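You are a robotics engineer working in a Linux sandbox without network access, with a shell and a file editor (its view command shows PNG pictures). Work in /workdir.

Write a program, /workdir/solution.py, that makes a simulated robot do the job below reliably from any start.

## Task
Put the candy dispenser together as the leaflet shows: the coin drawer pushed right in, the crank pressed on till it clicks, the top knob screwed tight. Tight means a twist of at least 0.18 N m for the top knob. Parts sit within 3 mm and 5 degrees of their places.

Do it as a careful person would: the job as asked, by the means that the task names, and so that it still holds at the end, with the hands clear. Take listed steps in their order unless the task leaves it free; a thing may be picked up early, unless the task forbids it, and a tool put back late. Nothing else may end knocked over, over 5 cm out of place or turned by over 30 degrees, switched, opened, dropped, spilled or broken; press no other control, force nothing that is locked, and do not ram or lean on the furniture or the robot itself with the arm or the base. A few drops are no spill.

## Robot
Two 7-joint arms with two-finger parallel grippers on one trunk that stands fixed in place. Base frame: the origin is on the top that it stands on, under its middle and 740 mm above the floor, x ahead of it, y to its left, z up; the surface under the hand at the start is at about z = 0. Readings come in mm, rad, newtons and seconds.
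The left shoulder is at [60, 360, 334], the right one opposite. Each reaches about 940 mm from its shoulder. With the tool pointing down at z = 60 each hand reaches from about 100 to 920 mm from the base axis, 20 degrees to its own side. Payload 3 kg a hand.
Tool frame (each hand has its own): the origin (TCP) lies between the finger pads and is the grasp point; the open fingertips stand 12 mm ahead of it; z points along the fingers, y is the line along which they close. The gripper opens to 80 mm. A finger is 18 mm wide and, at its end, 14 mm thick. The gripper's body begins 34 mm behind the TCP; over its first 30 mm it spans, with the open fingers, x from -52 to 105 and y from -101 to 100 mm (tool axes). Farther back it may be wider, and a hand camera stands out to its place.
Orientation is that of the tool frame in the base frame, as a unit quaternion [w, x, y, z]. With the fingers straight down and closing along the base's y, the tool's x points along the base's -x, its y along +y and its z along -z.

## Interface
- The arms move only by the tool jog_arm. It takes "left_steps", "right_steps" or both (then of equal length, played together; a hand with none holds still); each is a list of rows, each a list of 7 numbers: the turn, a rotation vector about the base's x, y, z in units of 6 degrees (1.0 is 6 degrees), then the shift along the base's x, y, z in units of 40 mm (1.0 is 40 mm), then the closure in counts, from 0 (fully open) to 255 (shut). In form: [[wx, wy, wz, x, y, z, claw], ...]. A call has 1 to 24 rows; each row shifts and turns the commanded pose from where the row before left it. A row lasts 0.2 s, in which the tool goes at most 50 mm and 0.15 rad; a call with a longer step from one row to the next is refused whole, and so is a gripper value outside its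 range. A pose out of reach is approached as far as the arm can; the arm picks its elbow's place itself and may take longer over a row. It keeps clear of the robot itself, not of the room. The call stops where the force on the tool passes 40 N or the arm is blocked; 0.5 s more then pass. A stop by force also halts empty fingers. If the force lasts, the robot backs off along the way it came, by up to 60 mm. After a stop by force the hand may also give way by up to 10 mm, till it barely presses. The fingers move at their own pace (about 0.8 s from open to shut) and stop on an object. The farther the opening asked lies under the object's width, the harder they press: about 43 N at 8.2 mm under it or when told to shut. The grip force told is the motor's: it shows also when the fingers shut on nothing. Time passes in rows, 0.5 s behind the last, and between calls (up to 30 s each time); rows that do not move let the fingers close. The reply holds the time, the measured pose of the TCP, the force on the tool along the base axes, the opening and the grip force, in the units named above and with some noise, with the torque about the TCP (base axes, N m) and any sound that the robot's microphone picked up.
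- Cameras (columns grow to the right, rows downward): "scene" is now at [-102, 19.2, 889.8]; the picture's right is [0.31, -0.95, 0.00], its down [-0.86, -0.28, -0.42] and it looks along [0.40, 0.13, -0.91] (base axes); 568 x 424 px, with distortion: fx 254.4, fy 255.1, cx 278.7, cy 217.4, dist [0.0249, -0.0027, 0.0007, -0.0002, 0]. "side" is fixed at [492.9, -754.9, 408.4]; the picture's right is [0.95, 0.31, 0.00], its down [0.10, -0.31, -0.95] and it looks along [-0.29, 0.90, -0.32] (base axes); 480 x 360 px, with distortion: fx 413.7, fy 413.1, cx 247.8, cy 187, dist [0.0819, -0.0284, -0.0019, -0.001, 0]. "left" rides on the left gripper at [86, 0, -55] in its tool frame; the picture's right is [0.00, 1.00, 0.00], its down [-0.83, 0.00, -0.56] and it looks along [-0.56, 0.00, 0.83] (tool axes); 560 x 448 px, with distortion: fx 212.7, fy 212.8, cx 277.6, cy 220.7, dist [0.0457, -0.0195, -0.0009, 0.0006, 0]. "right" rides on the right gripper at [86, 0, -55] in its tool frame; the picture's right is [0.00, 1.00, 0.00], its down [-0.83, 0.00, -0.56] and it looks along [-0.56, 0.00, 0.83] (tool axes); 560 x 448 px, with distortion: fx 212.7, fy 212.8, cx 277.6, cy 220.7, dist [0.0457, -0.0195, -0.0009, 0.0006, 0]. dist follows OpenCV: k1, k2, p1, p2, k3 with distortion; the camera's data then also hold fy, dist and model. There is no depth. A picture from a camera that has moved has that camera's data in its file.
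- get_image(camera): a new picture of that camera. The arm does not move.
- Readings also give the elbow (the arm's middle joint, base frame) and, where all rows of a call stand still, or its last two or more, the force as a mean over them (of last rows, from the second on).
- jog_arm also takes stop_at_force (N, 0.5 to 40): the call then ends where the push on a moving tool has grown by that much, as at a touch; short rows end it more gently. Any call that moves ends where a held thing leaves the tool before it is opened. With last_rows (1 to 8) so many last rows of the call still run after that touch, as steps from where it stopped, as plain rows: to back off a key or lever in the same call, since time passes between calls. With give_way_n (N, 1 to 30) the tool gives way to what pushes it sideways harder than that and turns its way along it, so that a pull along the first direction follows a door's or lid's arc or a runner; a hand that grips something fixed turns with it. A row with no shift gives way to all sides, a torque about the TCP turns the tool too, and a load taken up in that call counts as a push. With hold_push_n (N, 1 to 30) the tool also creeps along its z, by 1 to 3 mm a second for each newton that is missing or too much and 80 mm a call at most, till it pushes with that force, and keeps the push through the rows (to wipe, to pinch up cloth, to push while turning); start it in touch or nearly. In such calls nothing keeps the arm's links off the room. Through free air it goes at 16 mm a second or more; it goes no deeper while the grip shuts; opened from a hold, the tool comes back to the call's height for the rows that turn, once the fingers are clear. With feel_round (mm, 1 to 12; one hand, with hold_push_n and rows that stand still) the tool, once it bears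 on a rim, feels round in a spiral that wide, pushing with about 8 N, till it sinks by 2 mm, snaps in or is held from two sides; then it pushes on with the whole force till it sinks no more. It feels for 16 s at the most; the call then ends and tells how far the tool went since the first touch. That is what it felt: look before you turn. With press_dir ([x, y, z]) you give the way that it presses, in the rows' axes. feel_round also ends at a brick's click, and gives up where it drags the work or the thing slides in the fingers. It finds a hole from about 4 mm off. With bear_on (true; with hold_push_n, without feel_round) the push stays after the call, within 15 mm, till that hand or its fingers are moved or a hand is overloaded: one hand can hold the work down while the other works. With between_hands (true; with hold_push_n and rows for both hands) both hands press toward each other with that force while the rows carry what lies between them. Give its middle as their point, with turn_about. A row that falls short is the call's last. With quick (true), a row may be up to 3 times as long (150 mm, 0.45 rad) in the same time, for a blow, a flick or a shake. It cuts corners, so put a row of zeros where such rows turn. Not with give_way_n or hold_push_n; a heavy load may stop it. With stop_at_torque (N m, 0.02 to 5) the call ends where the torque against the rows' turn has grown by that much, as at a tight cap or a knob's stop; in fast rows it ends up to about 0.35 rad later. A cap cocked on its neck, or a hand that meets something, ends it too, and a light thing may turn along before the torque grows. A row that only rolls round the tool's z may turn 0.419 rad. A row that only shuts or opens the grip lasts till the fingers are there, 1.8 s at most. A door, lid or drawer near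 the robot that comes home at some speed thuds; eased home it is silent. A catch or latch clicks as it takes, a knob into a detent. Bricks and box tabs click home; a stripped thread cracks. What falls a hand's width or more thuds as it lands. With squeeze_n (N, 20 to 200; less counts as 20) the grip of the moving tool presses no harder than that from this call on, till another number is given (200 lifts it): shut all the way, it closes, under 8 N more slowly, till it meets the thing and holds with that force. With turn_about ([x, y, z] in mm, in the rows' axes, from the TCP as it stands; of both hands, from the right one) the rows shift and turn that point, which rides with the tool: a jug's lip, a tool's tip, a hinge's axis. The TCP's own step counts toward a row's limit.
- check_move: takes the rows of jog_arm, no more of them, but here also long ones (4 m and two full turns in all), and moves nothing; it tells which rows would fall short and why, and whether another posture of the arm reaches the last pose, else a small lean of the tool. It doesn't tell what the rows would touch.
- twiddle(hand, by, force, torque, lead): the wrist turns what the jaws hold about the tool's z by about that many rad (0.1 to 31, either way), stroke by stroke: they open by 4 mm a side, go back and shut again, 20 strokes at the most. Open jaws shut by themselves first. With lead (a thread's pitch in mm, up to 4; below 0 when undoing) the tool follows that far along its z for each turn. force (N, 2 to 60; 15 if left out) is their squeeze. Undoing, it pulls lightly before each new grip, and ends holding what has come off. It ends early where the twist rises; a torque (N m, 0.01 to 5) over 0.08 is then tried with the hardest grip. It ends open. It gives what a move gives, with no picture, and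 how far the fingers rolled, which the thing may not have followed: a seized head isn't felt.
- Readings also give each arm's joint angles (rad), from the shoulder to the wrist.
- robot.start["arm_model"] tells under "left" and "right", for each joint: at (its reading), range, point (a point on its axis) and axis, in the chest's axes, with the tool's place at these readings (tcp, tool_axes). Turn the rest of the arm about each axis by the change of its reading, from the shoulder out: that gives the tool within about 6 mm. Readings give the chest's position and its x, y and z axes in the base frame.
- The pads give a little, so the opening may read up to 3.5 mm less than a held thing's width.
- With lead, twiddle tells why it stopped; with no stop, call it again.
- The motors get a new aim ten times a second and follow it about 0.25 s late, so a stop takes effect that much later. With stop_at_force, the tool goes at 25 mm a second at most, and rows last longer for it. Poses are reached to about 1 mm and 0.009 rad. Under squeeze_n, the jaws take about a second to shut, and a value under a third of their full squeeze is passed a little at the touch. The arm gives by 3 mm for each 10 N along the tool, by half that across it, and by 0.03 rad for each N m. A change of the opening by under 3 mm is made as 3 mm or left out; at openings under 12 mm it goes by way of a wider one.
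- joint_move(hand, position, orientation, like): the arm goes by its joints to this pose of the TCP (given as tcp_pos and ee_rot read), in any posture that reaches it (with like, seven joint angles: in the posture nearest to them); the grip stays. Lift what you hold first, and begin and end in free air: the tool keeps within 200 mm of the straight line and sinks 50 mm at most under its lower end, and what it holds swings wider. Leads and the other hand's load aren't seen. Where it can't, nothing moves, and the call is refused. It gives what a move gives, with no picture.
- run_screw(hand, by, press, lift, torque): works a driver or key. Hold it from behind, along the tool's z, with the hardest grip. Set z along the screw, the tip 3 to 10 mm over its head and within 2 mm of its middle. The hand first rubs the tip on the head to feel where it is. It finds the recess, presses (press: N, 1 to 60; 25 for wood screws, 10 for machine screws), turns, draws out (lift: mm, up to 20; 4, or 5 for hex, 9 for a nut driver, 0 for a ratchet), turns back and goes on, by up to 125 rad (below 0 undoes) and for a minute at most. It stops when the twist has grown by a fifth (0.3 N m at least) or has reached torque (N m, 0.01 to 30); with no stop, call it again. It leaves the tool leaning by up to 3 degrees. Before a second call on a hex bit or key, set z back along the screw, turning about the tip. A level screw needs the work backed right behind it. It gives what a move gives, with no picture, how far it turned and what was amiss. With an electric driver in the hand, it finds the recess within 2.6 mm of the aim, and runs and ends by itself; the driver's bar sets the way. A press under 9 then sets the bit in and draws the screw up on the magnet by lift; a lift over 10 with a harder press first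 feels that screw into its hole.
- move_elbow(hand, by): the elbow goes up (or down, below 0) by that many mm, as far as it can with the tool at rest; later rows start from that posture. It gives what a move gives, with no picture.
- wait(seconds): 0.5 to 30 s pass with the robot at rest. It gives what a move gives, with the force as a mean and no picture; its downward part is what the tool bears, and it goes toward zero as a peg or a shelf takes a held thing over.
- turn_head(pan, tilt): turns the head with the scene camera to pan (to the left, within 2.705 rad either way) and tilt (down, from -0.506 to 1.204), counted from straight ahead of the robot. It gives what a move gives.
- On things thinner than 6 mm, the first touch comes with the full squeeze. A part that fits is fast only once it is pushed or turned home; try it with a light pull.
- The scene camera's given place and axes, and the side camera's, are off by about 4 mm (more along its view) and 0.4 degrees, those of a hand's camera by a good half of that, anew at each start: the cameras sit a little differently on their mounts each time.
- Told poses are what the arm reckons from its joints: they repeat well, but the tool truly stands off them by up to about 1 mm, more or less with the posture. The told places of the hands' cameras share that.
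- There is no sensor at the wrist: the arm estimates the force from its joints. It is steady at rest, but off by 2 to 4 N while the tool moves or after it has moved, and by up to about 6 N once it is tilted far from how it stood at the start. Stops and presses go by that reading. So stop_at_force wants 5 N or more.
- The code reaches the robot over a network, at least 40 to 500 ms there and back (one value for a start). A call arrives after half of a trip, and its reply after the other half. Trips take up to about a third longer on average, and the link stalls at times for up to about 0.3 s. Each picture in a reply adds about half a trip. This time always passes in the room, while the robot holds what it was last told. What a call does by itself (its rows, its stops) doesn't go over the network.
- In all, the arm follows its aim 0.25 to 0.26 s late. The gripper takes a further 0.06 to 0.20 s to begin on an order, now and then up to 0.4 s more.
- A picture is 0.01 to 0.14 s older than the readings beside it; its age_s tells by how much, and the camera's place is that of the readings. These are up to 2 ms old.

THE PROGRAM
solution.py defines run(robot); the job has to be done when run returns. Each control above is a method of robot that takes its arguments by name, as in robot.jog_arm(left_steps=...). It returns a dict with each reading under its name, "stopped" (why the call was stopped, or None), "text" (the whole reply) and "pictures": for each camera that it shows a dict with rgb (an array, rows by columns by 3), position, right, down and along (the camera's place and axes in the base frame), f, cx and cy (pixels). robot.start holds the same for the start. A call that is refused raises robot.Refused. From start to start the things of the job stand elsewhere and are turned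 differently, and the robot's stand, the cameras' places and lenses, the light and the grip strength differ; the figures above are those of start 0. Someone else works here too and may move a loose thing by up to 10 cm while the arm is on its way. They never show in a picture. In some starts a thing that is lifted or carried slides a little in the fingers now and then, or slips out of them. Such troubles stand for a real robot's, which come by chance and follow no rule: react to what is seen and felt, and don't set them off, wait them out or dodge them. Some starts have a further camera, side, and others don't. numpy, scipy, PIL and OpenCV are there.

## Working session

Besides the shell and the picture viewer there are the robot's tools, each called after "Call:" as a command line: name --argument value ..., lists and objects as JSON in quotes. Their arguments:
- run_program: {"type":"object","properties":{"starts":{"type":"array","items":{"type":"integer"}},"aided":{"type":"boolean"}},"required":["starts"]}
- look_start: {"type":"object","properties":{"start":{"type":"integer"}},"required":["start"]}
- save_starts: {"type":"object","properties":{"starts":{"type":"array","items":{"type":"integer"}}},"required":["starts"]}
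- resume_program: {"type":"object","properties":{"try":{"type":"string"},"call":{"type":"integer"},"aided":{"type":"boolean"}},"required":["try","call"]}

Start 0 reads:
clock: 0.0
left_tcp_pos: [518.8, 461.3, 316.7]
left_ee_rot: [0.0, -0.001, 1.0, 0.0]
left_wrist_force: [0.0, 0.0, 0.0]
left_moment: [0.0, 0.0, 0.0]
left_finger_gap: 80.0
left_grip_force: 0.1
left_joint angles: [-0.218, -0.215, 0.002, 2.353, 0.0, 1.004, -0.216]
left_elbow: [72.9, 362.9, 659.9]
right_tcp_pos: [567.2, -86.2, 310.5]
right_ee_rot: [0.0, 0.0, 1.0, 0.0]
right_wrist_force: [0.0, 0.0, 0.0]
right_moment: [0.0, 0.0, 0.0]
right_finger_gap: 80.0
right_grip_force: 0.1
right_joint angles: [0.408, 0.105, 0.089, 1.993, -0.01, 1.044, 0.503]
right_elbow: [163.1, -308.2, 640.0]
chest position: [-0.1, 0.0, 334.1]
chest axes: [[1.0, 0.0, 0.0], [0.0, 1.0, 0.0], [0.0, 0.0, 1.0]]
head pan, tilt: [0.319, 1.136]
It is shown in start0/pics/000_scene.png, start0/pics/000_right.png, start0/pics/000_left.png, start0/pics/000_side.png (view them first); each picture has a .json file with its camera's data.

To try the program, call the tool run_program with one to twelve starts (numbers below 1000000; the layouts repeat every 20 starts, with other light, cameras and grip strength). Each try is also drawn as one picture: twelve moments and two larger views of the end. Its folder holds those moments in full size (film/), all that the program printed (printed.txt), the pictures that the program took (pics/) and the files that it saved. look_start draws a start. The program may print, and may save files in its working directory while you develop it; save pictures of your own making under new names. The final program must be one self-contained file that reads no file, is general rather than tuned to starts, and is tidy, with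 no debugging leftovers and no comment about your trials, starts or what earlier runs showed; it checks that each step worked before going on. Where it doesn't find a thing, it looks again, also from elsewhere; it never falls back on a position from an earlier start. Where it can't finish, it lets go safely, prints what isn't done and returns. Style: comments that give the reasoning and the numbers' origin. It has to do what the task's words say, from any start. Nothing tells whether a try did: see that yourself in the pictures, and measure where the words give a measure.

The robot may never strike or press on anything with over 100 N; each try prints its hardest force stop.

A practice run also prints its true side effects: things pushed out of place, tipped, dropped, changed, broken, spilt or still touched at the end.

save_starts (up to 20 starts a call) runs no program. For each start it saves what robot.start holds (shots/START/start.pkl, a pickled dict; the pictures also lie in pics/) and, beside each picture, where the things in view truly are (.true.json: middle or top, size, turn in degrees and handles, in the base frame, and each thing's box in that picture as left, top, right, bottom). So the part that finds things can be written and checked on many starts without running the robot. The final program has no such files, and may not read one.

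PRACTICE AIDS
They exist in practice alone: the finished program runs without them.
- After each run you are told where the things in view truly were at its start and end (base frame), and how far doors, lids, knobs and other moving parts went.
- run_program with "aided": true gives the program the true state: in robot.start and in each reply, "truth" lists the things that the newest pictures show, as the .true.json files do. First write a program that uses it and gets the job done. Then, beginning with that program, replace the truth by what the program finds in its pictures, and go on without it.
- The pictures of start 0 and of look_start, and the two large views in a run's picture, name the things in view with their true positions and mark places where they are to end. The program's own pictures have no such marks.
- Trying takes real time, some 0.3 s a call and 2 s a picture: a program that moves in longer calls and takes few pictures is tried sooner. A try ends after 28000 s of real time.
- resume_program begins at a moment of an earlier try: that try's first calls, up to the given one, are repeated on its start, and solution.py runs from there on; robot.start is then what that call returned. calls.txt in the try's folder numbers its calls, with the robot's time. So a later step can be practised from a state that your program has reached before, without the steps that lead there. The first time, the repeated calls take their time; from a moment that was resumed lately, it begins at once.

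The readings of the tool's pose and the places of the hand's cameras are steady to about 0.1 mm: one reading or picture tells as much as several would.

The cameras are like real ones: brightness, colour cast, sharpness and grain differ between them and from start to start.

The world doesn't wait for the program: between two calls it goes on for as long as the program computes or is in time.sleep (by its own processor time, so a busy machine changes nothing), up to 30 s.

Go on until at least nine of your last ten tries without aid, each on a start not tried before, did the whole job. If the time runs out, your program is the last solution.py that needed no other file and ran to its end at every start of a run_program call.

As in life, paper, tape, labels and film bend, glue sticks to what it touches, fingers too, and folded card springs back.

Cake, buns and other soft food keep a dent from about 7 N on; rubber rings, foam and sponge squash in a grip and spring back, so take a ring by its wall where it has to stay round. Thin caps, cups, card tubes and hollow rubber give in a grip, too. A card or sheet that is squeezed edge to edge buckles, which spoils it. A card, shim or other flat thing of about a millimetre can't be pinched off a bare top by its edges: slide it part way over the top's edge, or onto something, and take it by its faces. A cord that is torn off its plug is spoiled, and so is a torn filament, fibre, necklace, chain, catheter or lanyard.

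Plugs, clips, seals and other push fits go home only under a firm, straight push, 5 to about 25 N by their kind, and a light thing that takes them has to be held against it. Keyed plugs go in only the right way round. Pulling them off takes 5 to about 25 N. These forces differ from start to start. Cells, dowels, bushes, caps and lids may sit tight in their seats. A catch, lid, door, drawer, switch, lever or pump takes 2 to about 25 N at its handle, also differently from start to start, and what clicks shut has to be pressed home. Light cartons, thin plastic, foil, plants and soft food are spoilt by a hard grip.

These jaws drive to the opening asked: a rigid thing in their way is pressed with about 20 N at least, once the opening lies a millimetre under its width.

```bash
cd /workdir; ls -laR . | head -60; nproc; free -g; python3 -V
```

```text
.:
total 16
drwxr-xr-x  4 agent agent 4096 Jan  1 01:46 .
drwxr-xr-x 22 root  root  4096 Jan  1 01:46 ..
drwxr-xr-x  2 agent agent 4096 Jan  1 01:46 pics
drwxr-xr-x  3 agent agent 4096 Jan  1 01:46 start0

./pics:
total 8
drwxr-xr-x 2 agent agent 4096 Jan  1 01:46 .
drwxr-xr-x 4 agent agent 4096 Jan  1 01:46 ..

./start0:
total 12
drwxr-xr-x 3 agent agent 4096 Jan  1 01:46 .
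drwxr-xr-x 4 agent agent 4096 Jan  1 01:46 ..
drwxr-xr-x 2 agent agent 4096 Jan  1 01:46 pics

./start0/pics:
total 1368
drwxr-xr-x 2 agent agent   4096 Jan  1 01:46 .
drwxr-xr-x 3 agent agent   4096 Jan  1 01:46 ..
-rw-r--r-- 1 agent agent    270 Jan  1  1970 000_left.json
-rw-r--r-- 1 agent agent 297548 Jan  1  1970 000_left.png
-rw-r--r-- 1 agent agent    272 Jan  1  1970 000_right.json
-rw-r--r-- 1 agent agent 403934 Jan  1  1970 000_right.png
-rw-r--r-- 1 agent agent    274 Jan  1  1970 000_scene.json
-rw-r--r-- 1 agent agent 403850 Jan  1  1970 000_scene.png
-rw-r--r-- 1 agent agent    272 Jan  1  1970 000_side.json
-rw-r--r-- 1 agent agent 264620 Jan  1  1970 000_side.png
2
               total        used        free      shared  buff/cache   available
Mem:               3           0           3           0           0           3
Swap:              0           0           0
Python 3.13.15
```

View /workdir/start0/pics/000_scene.png

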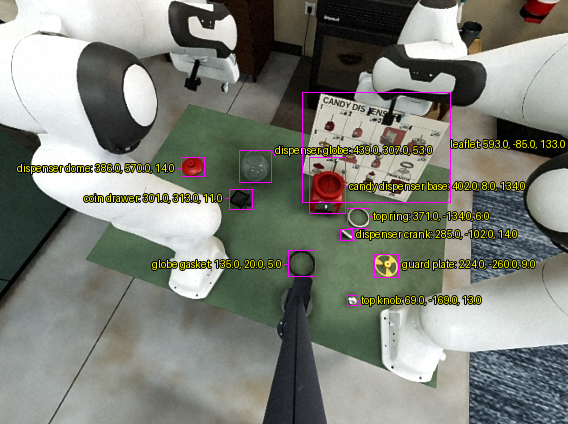

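View /workdir/start0/pics/000_right.png

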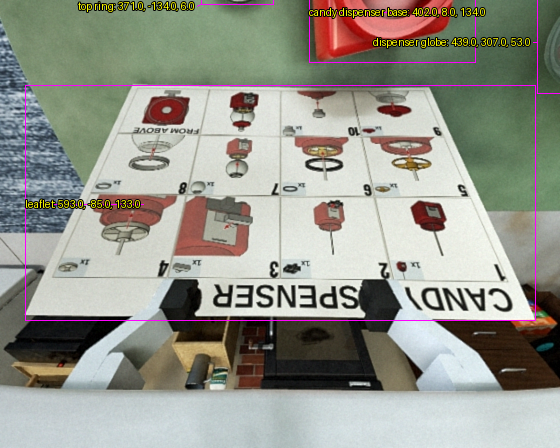

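View /workdir/start0/pics/000_left.png

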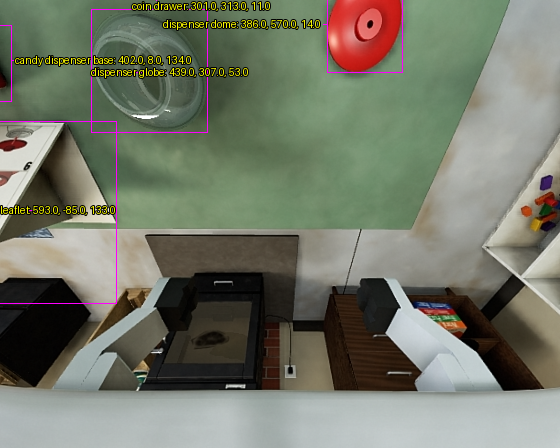

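View /workdir/start0/pics/000_side.png

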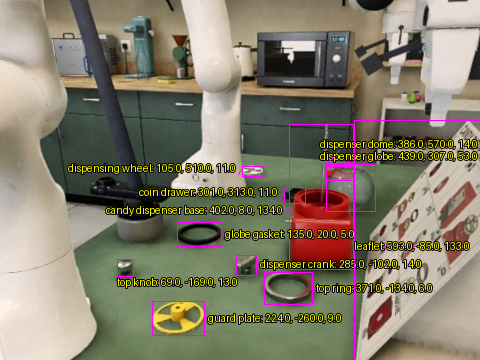

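Call:
save_starts --starts '[0,1,2,3,4,5,6,7,8,9,10,11,12,13,14,15,16,17,18,19]'

```text
shots/0: start.pkl, pics/000_scene.true.json, pics/000_right.true.json, pics/000_left.true.json, pics/000_side.true.json
shots/1: start.pkl, pics/000_scene.true.json, pics/000_right.true.json, pics/000_left.true.json, pics/000_side.true.json
shots/2: start.pkl, pics/000_scene.true.json, pics/000_right.true.json, pics/000_left.true.json, pics/000_side.true.json
shots/3: start.pkl, pics/000_scene.true.json, pics/000_right.true.json, pics/000_left.true.json, pics/000_side.true.json
shots/4: start.pkl, pics/000_scene.true.json, pics/000_right.true.json, pics/000_left.true.json, pics/000_side.true.json
shots/5: start.pkl, pics/000_scene.true.json, pics/000_right.true.json, pics/000_left.true.json, pics/000_side.true.json
shots/6: start.pkl, pics/000_scene.true.json, pics/000_right.true.json, pics/000_left.true.json, pics/000_side.true.json
shots/7: start.pkl, pics/000_scene.true.json, pics/000_right.true.json, pics/000_left.true.json, pics/000_side.true.json
shots/8: start.pkl, pics/000_scene.true.json, pics/000_right.true.json, pics/000_left.true.json, pics/000_side.true.json
shots/9: start.pkl, pics/000_scene.true.json, pics/000_right.true.json, pics/000_left.true.json, pics/000_side.true.json
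shots/10: start.pkl, pics/000_scene.true.json, pics/000_right.true.json, pics/000_left.true.json, pics/000_side.true.json
shots/11: start.pkl, pics/000_scene.true.json, pics/000_right.true.json, pics/000_left.true.json, pics/000_side.true.json
shots/12: start.pkl, pics/000_scene.true.json, pics/000_right.true.json, pics/000_left.true.json, pics/000_side.true.json
shots/13: start.pkl, pics/000_scene.true.json, pics/000_right.true.json, pics/000_left.true.json, pics/000_side.true.json
shots/14: start.pkl, pics/000_scene.true.json, pics/000_right.true.json, pics/000_left.true.json, pics/000_side.true.json
shots/15: start.pkl, pics/000_scene.true.json, pics/000_right.true.json, pics/000_left.true.json, pics/000_side.true.json
shots/16: start.pkl, pics/000_scene.true.json, pics/000_right.true.json, pics/000_left.true.json, pics/000_side.true.json
shots/17: start.pkl, pics/000_scene.true.json, pics/000_right.true.json, pics/000_left.true.json, pics/000_side.true.json
shots/18: start.pkl, pics/000_scene.true.json, pics/000_right.true.json, pics/000_left.true.json, pics/000_side.true.json
shots/19: start.pkl, pics/000_scene.true.json, pics/000_right.true.json, pics/000_left.true.json, pics/000_side.true.json
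```

```bash
cd /workdir; cat start0/pics/*.json; ls -R shots | head -40; pip list 2>/dev/null
```

```text
{"position": [432.2, 461.6, 371.6], "right": [-0.0023, 1.0, -0.0006], "down": [0.8271, 0.0021, 0.5621], "along": [0.5621, 0.0008, -0.8271], "f": 212.7, "cx": 277.6, "cy": 220.7, "fy": 212.8, "dist": [0.0457, -0.0195, -0.0009, 0.0006, 0], "model": "radial", "age_s": 0.1}{"position": [482.2, -86.6, 364.9], "right": [-0.0014, 1.0, -0.0006], "down": [0.8274, 0.0015, 0.5616], "along": [0.5616, 0.0002, -0.8274], "f": 212.7, "cx": 277.6, "cy": 220.7, "fy": 212.8, "dist": [0.0457, -0.0195, -0.0009, 0.0006, 0], "model": "radial", "age_s": 0.103}{"position": [-102.0, 19.2, 889.8], "right": [0.3143, -0.9493, 0.0], "down": [-0.8608, -0.2849, -0.4217], "along": [0.4003, 0.1325, -0.9067], "f": 254.4, "cx": 278.7, "cy": 217.4, "fy": 255.1, "dist": [0.0249, -0.0027, 0.0007, -0.0002, 0], "model": "radial", "age_s": 0.097}{"position": [492.9, -754.9, 408.4], "right": [0.9522, 0.3056, 0.0], "down": [0.0993, -0.3094, -0.9457], "along": [-0.289, 0.9005, -0.3249], "f": 413.7, "cx": 247.8, "cy": 187.0, "fy": 413.1, "dist": [0.0819, -0.0284, -0.0019, -0.001, 0], "model": "radial", "age_s": 0.08}shots:
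0
1
10
11
12
13
14
15
16
17
18
19
2
3
4
5
6
7
8
9

shots/0:
pics
start.pkl

shots/0/pics:
000_left.json
000_left.png
000_left.true.json
000_right.json
000_right.png
000_right.true.json
000_scene.json
000_scene.png
000_scene.true.json
000_side.json
000_side.png
000_side.true.json
```

```bash
cd /workdir; cat shots/0/pics/000_scene.true.json; echo; cat shots/0/pics/000_side.true.json; python3 -c "
import pickle
s=pickle.load(open('shots/0/start.pkl','rb'))
for k,v in s.items():
    if k=='pictures':
        for c,p in v.items(): print(c,{a:(b if a!='rgb' else b.shape) for a,b in p.items()})
    else: print(k,':',v)
"; python3 -c "
import numpy,scipy,cv2,PIL;print(numpy.__version__,scipy.__version__,cv2.__version__,PIL.__version__)"; python3 -c "import matplotlib"; python3 -c "import sklearn"; which gcc
```

```text
{"time_s": 0.0, "things": [{"name": "candy dispenser base", "centre": [402.0, 8.0, 134.0], "size": [112.0, 117.0, 268.0], "yaw": -79.0, "tilt": 0, "foot_top_z": [0.0, 268.0], "box": [309, 157, 345, 213]}, {"name": "dispensing wheel", "centre": [105.0, 510.0, 11.0], "size": [79.0, 79.0, 22.0], "yaw": 14.0, "tilt": 0, "foot_top_z": [0.0, 22.0]}, {"name": "guard plate", "centre": [224.0, -260.0, 9.0], "size": [79.0, 79.0, 18.0], "yaw": -94.0, "tilt": 0, "foot_top_z": [0.0, 18.0], "box": [374, 254, 398, 277]}, {"name": "globe gasket", "centre": [135.0, 20.0, 5.0], "size": [96.0, 96.0, 10.0], "yaw": -177.0, "tilt": 0, "foot_top_z": [0.0, 10.0], "box": [288, 250, 315, 276]}, {"name": "dispenser globe", "centre": [439.0, 307.0, 53.0], "size": [121.0, 121.0, 105.0], "yaw": -180.0, "tilt": 0, "foot_top_z": [0.0, 105.0], "box": [239, 150, 271, 182]}, {"name": "top ring", "centre": [371.0, -134.0, 6.0], "size": [82.0, 82.0, 11.0], "yaw": -91.0, "tilt": 0, "foot_top_z": [0.0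, 11.0], "box": [347, 208, 369, 228]}, {"name": "dispenser dome", "centre": [386.0, 570.0, 14.0], "size": [91.0, 91.0, 28.0], "yaw": 58.0, "tilt": 0, "foot_top_z": [0.0, 28.0], "box": [181, 157, 204, 176]}, {"name": "coin drawer", "centre": [301.0, 313.0, 11.0], "size": [68.0, 81.0, 22.0], "yaw": -11.0, "tilt": 0, "foot_top_z": [0.0, 22.0], "box": [229, 189, 252, 209]}, {"name": "dispenser crank", "centre": [285.0, -102.0, 14.0], "size": [46.0, 18.0, 28.0], "yaw": -115.0, "tilt": 0, "foot_top_z": [0.0, 28.0], "box": [340, 229, 352, 240]}, {"name": "top knob", "centre": [69.0, -169.0, 13.0], "size": [28.0, 28.0, 25.0], "yaw": 148.0, "tilt": 0, "foot_top_z": [0.0, 25.0], "box": [347, 295, 357, 305]}, {"name": "leaflet", "centre": [593.0, -85.0, 133.0], "size": [420.0, 193.0, 265.0], "yaw": -91.0, "tilt": 0, "foot_top_z": [0.0, 265.0], "box": [302, 92, 450, 202]}]}
{"time_s": 0.0, "things": [{"name": "candy dispenser base", "centre": [402.0, 8.0, 134.0], "size": [112.0, 117.0, 268.0], "yaw": -79.0, "tilt": 0, "foot_top_z": [0.0, 268.0], "box": [289, 124, 353, 269]}, {"name": "dispensing wheel", "centre": [105.0, 510.0, 11.0], "size": [79.0, 79.0, 22.0], "yaw": 14.0, "tilt": 0, "foot_top_z": [0.0, 22.0], "box": [242, 166, 263, 176]}, {"name": "guard plate", "centre": [224.0, -260.0, 9.0], "size": [79.0, 79.0, 18.0], "yaw": -94.0, "tilt": 0, "foot_top_z": [0.0, 18.0], "box": [152, 301, 204, 335]}, {"name": "globe gasket", "centre": [135.0, 20.0, 5.0], "size": [96.0, 96.0, 10.0], "yaw": -177.0, "tilt": 0, "foot_top_z": [0.0, 10.0], "box": [177, 222, 221, 246]}, {"name": "dispenser globe", "centre": [439.0, 307.0, 53.0], "size": [121.0, 121.0, 105.0], "yaw": -180.0, "tilt": 0, "foot_top_z": [0.0, 105.0], "box": [326, 164, 375, 211]}, {"name": "top ring", "centre": [371.0, -134.0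, 6.0], "size": [82.0, 82.0, 11.0], "yaw": -91.0, "tilt": 0, "foot_top_z": [0.0, 11.0], "box": [264, 272, 312, 304]}, {"name": "dispenser dome", "centre": [386.0, 570.0, 14.0], "size": [91.0, 91.0, 28.0], "yaw": 58.0, "tilt": 0, "foot_top_z": [0.0, 28.0], "box": [325, 166, 353, 180]}, {"name": "coin drawer", "centre": [301.0, 313.0, 11.0], "size": [68.0, 81.0, 22.0], "yaw": -11.0, "tilt": 0, "foot_top_z": [0.0, 22.0], "box": [284, 187, 305, 203]}, {"name": "dispenser crank", "centre": [285.0, -102.0, 14.0], "size": [46.0, 18.0, 28.0], "yaw": -115.0, "tilt": 0, "foot_top_z": [0.0, 28.0], "box": [236, 255, 256, 275]}, {"name": "top knob", "centre": [69.0, -169.0, 13.0], "size": [28.0, 28.0, 25.0], "yaw": 148.0, "tilt": 0, "foot_top_z": [0.0, 25.0], "box": [117, 259, 133, 276]}, {"name": "leaflet", "centre": [593.0, -85.0, 133.0], "size": [420.0, 193.0, 265.0], "yaw": -91.0, "tilt": 0, "foot_top_z": [0.0, 265.0], "box": [354, 120, 504, 377]}]}stopped : None
text : clock: 0.0
left_tcp_pos: [518.8, 461.3, 316.7]
left_ee_rot: [0.0, -0.001, 1.0, 0.0]
left_wrist_force: [0.0, 0.0, 0.0]
left_moment: [0.0, 0.0, 0.0]
left_finger_gap: 80.0
left_grip_force: 0.1
left_joint angles: [-0.218, -0.215, 0.002, 2.353, 0.0, 1.004, -0.216]
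left_elbow: [72.9, 362.9, 659.9]
right_tcp_pos: [567.2, -86.2, 310.5]
right_ee_rot: [0.0, 0.0, 1.0, 0.0]
right_wrist_force: [0.0, 0.0, 0.0]
right_moment: [0.0, 0.0, 0.0]
right_finger_gap: 80.0
right_grip_force: 0.1
right_joint angles: [0.408, 0.105, 0.089, 1.993, -0.01, 1.044, 0.503]
right_elbow: [163.1, -308.2, 640.0]
chest position: [-0.1, 0.0, 334.1]
chest axes: [[1.0, 0.0, 0.0], [0.0, 1.0, 0.0], [0.0, 0.0, 1.0]]
head pan, tilt: [0.319, 1.136]
clock : 0.0
left_tcp_pos : [518.8, 461.3, 316.7]
left_ee_rot : [0.0, -0.001, 1.0, 0.0]
left_wrist_force : [0.0, 0.0, 0.0]
left_moment : [0.0, 0.0, 0.0]
left_finger_gap : 80.0
left_grip_force : 0.1
left_joint angles : [-0.218, -0.215, 0.002, 2.353, 0.0, 1.004, -0.216]
left_elbow : [72.9, 362.9, 659.9]
right_tcp_pos : [567.2, -86.2, 310.5]
right_ee_rot : [0.0, 0.0, 1.0, 0.0]
right_wrist_force : [0.0, 0.0, 0.0]
right_moment : [0.0, 0.0, 0.0]
right_finger_gap : 80.0
right_grip_force : 0.1
right_joint angles : [0.408, 0.105, 0.089, 1.993, -0.01, 1.044, 0.503]
right_elbow : [163.1, -308.2, 640.0]
chest position : [-0.1, 0.0, 334.1]
chest axes : [[1.0, 0.0, 0.0], [0.0, 1.0, 0.0], [0.0, 0.0, 1.0]]
head pan, tilt : [0.319, 1.136]
scene {'position': array([-102. ,   19.2,  889.8]), 'right': array([ 0.3143, -0.9493,  0.    ]), 'down': array([-0.8608, -0.2849, -0.4217]), 'along': array([ 0.4003,  0.1325, -0.9067]), 'f': 254.4, 'cx': 278.7, 'cy': 217.4, 'fy': 255.1, 'dist': array([ 0.0249, -0.0027,  0.0007, -0.0002,  0.    ]), 'model': 'radial', 'age_s': 0.097, 'rgb': (424, 568, 3)}
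right {'position': array([482.2, -86.6, 364.9]), 'right': array([-1.4e-03,  1.0e+00, -6.0e-04]), 'down': array([0.8274, 0.0015, 0.5616]), 'along': array([ 5.616e-01,  2.000e-04, -8.274e-01]), 'f': 212.7, 'cx': 277.6, 'cy': 220.7, 'fy': 212.8, 'dist': array([ 0.0457, -0.0195, -0.0009,  0.0006,  0.    ]), 'model': 'radial', 'age_s': 0.103, 'rgb': (448, 560, 3)}
left {'position': array([432.2, 461.6, 371.6]), 'right': array([-2.3e-03,  1.0e+00, -6.0e-04]), 'down': array([0.8271, 0.0021, 0.5621]), 'along': array([ 5.621e-01,  8.000e-04, -8.271e-01]), 'f': 212.7, 'cx': 277.6, 'cy': 220.7, 'fy': 212.8, 'dist': array([ 0.0457, -0.0195, -0.0009,  0.0006,  0.    ]), 'model': 'radial', 'age_s': 0.1, 'rgb': (448, 560, 3)}
side {'position': array([ 492.9, -754.9,  408.4]), 'right': array([0.9522, 0.3056, 0.    ]), 'down': array([ 0.0993, -0.3094, -0.9457]), 'along': array([-0.289 ,  0.9005, -0.3249]), 'f': 413.7, 'cx': 247.8, 'cy': 187.0, 'fy': 413.1, 'dist': array([ 0.0819, -0.0284, -0.0019, -0.001 ,  0.    ]), 'model': 'radial', 'age_s': 0.08, 'rgb': (360, 480, 3)}
arm_model : {'left': {'at': [-0.21886, -0.2145, 0.0014, 2.35183, 0.00052, 1.00374, -0.21677], 'range': [[-2.86234, 2.86234], [-1.72788, 1.72788], [-2.86234, 2.86234], [0.10472, 3.03687], [-2.86234, 2.86234], [-0.57596, 3.12414], [-3.64774, 2.07694]], 'point': [[60.0, 360.0, 0.0], [60.0, 360.0, 0.0], [-5.7, 345.4, 308.8], [73.1, 362.8, 326.4], [432.6, 442.3, 189.8], [432.6, 442.3, 189.8], [518.6, 461.3, 82.9]], 'axis': [[0.0, 0.0, -1.0], [-0.2171, 0.9761, 0.0], [0.2078, 0.0462, -0.9771], [-0.2158, 0.9764, 0.0003], [-0.8238, -0.1823, 0.5368], [-0.2161, 0.9764, -0.0002], [-0.0004, 0.0001, 1.0]], 'slides': [False, False, False, False, False, False, False], 'tcp': [518.7, 461.3, -17.1], 'tool_axes': [[-1.0, -0.0011, -0.0004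], [-0.0011, 1.0, -0.0001], [0.0004, -0.0001, -1.0]]}, 'right': {'at': [0.40806, 0.10507, 0.08936, 1.99369, -0.01065, 1.04371, 0.50196], 'range': [[-2.86234, 2.86234], [-1.72788, 1.72788], [-2.86234, 2.86234], [0.10472, 3.03687], [-2.86234, 2.86234], [-0.57596, 3.12414], [-3.64774, 2.07694]], 'point': [[60.0, -360.0, 0.0], [60.0, -360.0, 0.0], [90.4, -346.8, 314.3], [162.5, -307.7, 305.7], [490.1, -128.7, 183.7], [490.1, -128.7, 183.7], [567.2, -86.3, 76.6]], 'axis': [[0.0, 0.0, 1.0], [-0.3969, 0.9179, 0.0], [0.0963, 0.0416, 0.9945], [-0.4767, 0.879, 0.0094], [0.7573, 0.4161, -0.5034], [-0.4814, 0.8765, 0.0002], [-0.0004, 0.0, -1.0]], 'slides': [False, False, False, False, False, False, False], 'tcp': [567.2, -86.3, -23.4], 'tool_axes': [[-1.0, -0.0003, 0.0004], [-0.0003, 1.0, 0.0], [-0.0004, 0.0, -1.0]]}}
2.3.5 1.16.1 4.12.0 12.3.0Traceback (most recent call last):
  File "<string>", line 1, in <module>
    import matplotlib
ModuleNotFoundError: No module named 'matplotlib'
Traceback (most recent call last):
  File "<string>", line 1, in <module>
    import sklearn
ModuleNotFoundError: No module named 'sklearn'
which: no gcc in (/usr/local/sbin:/usr/local/bin:/usr/sbin:/usr/bin:/sbin:/bin)
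```

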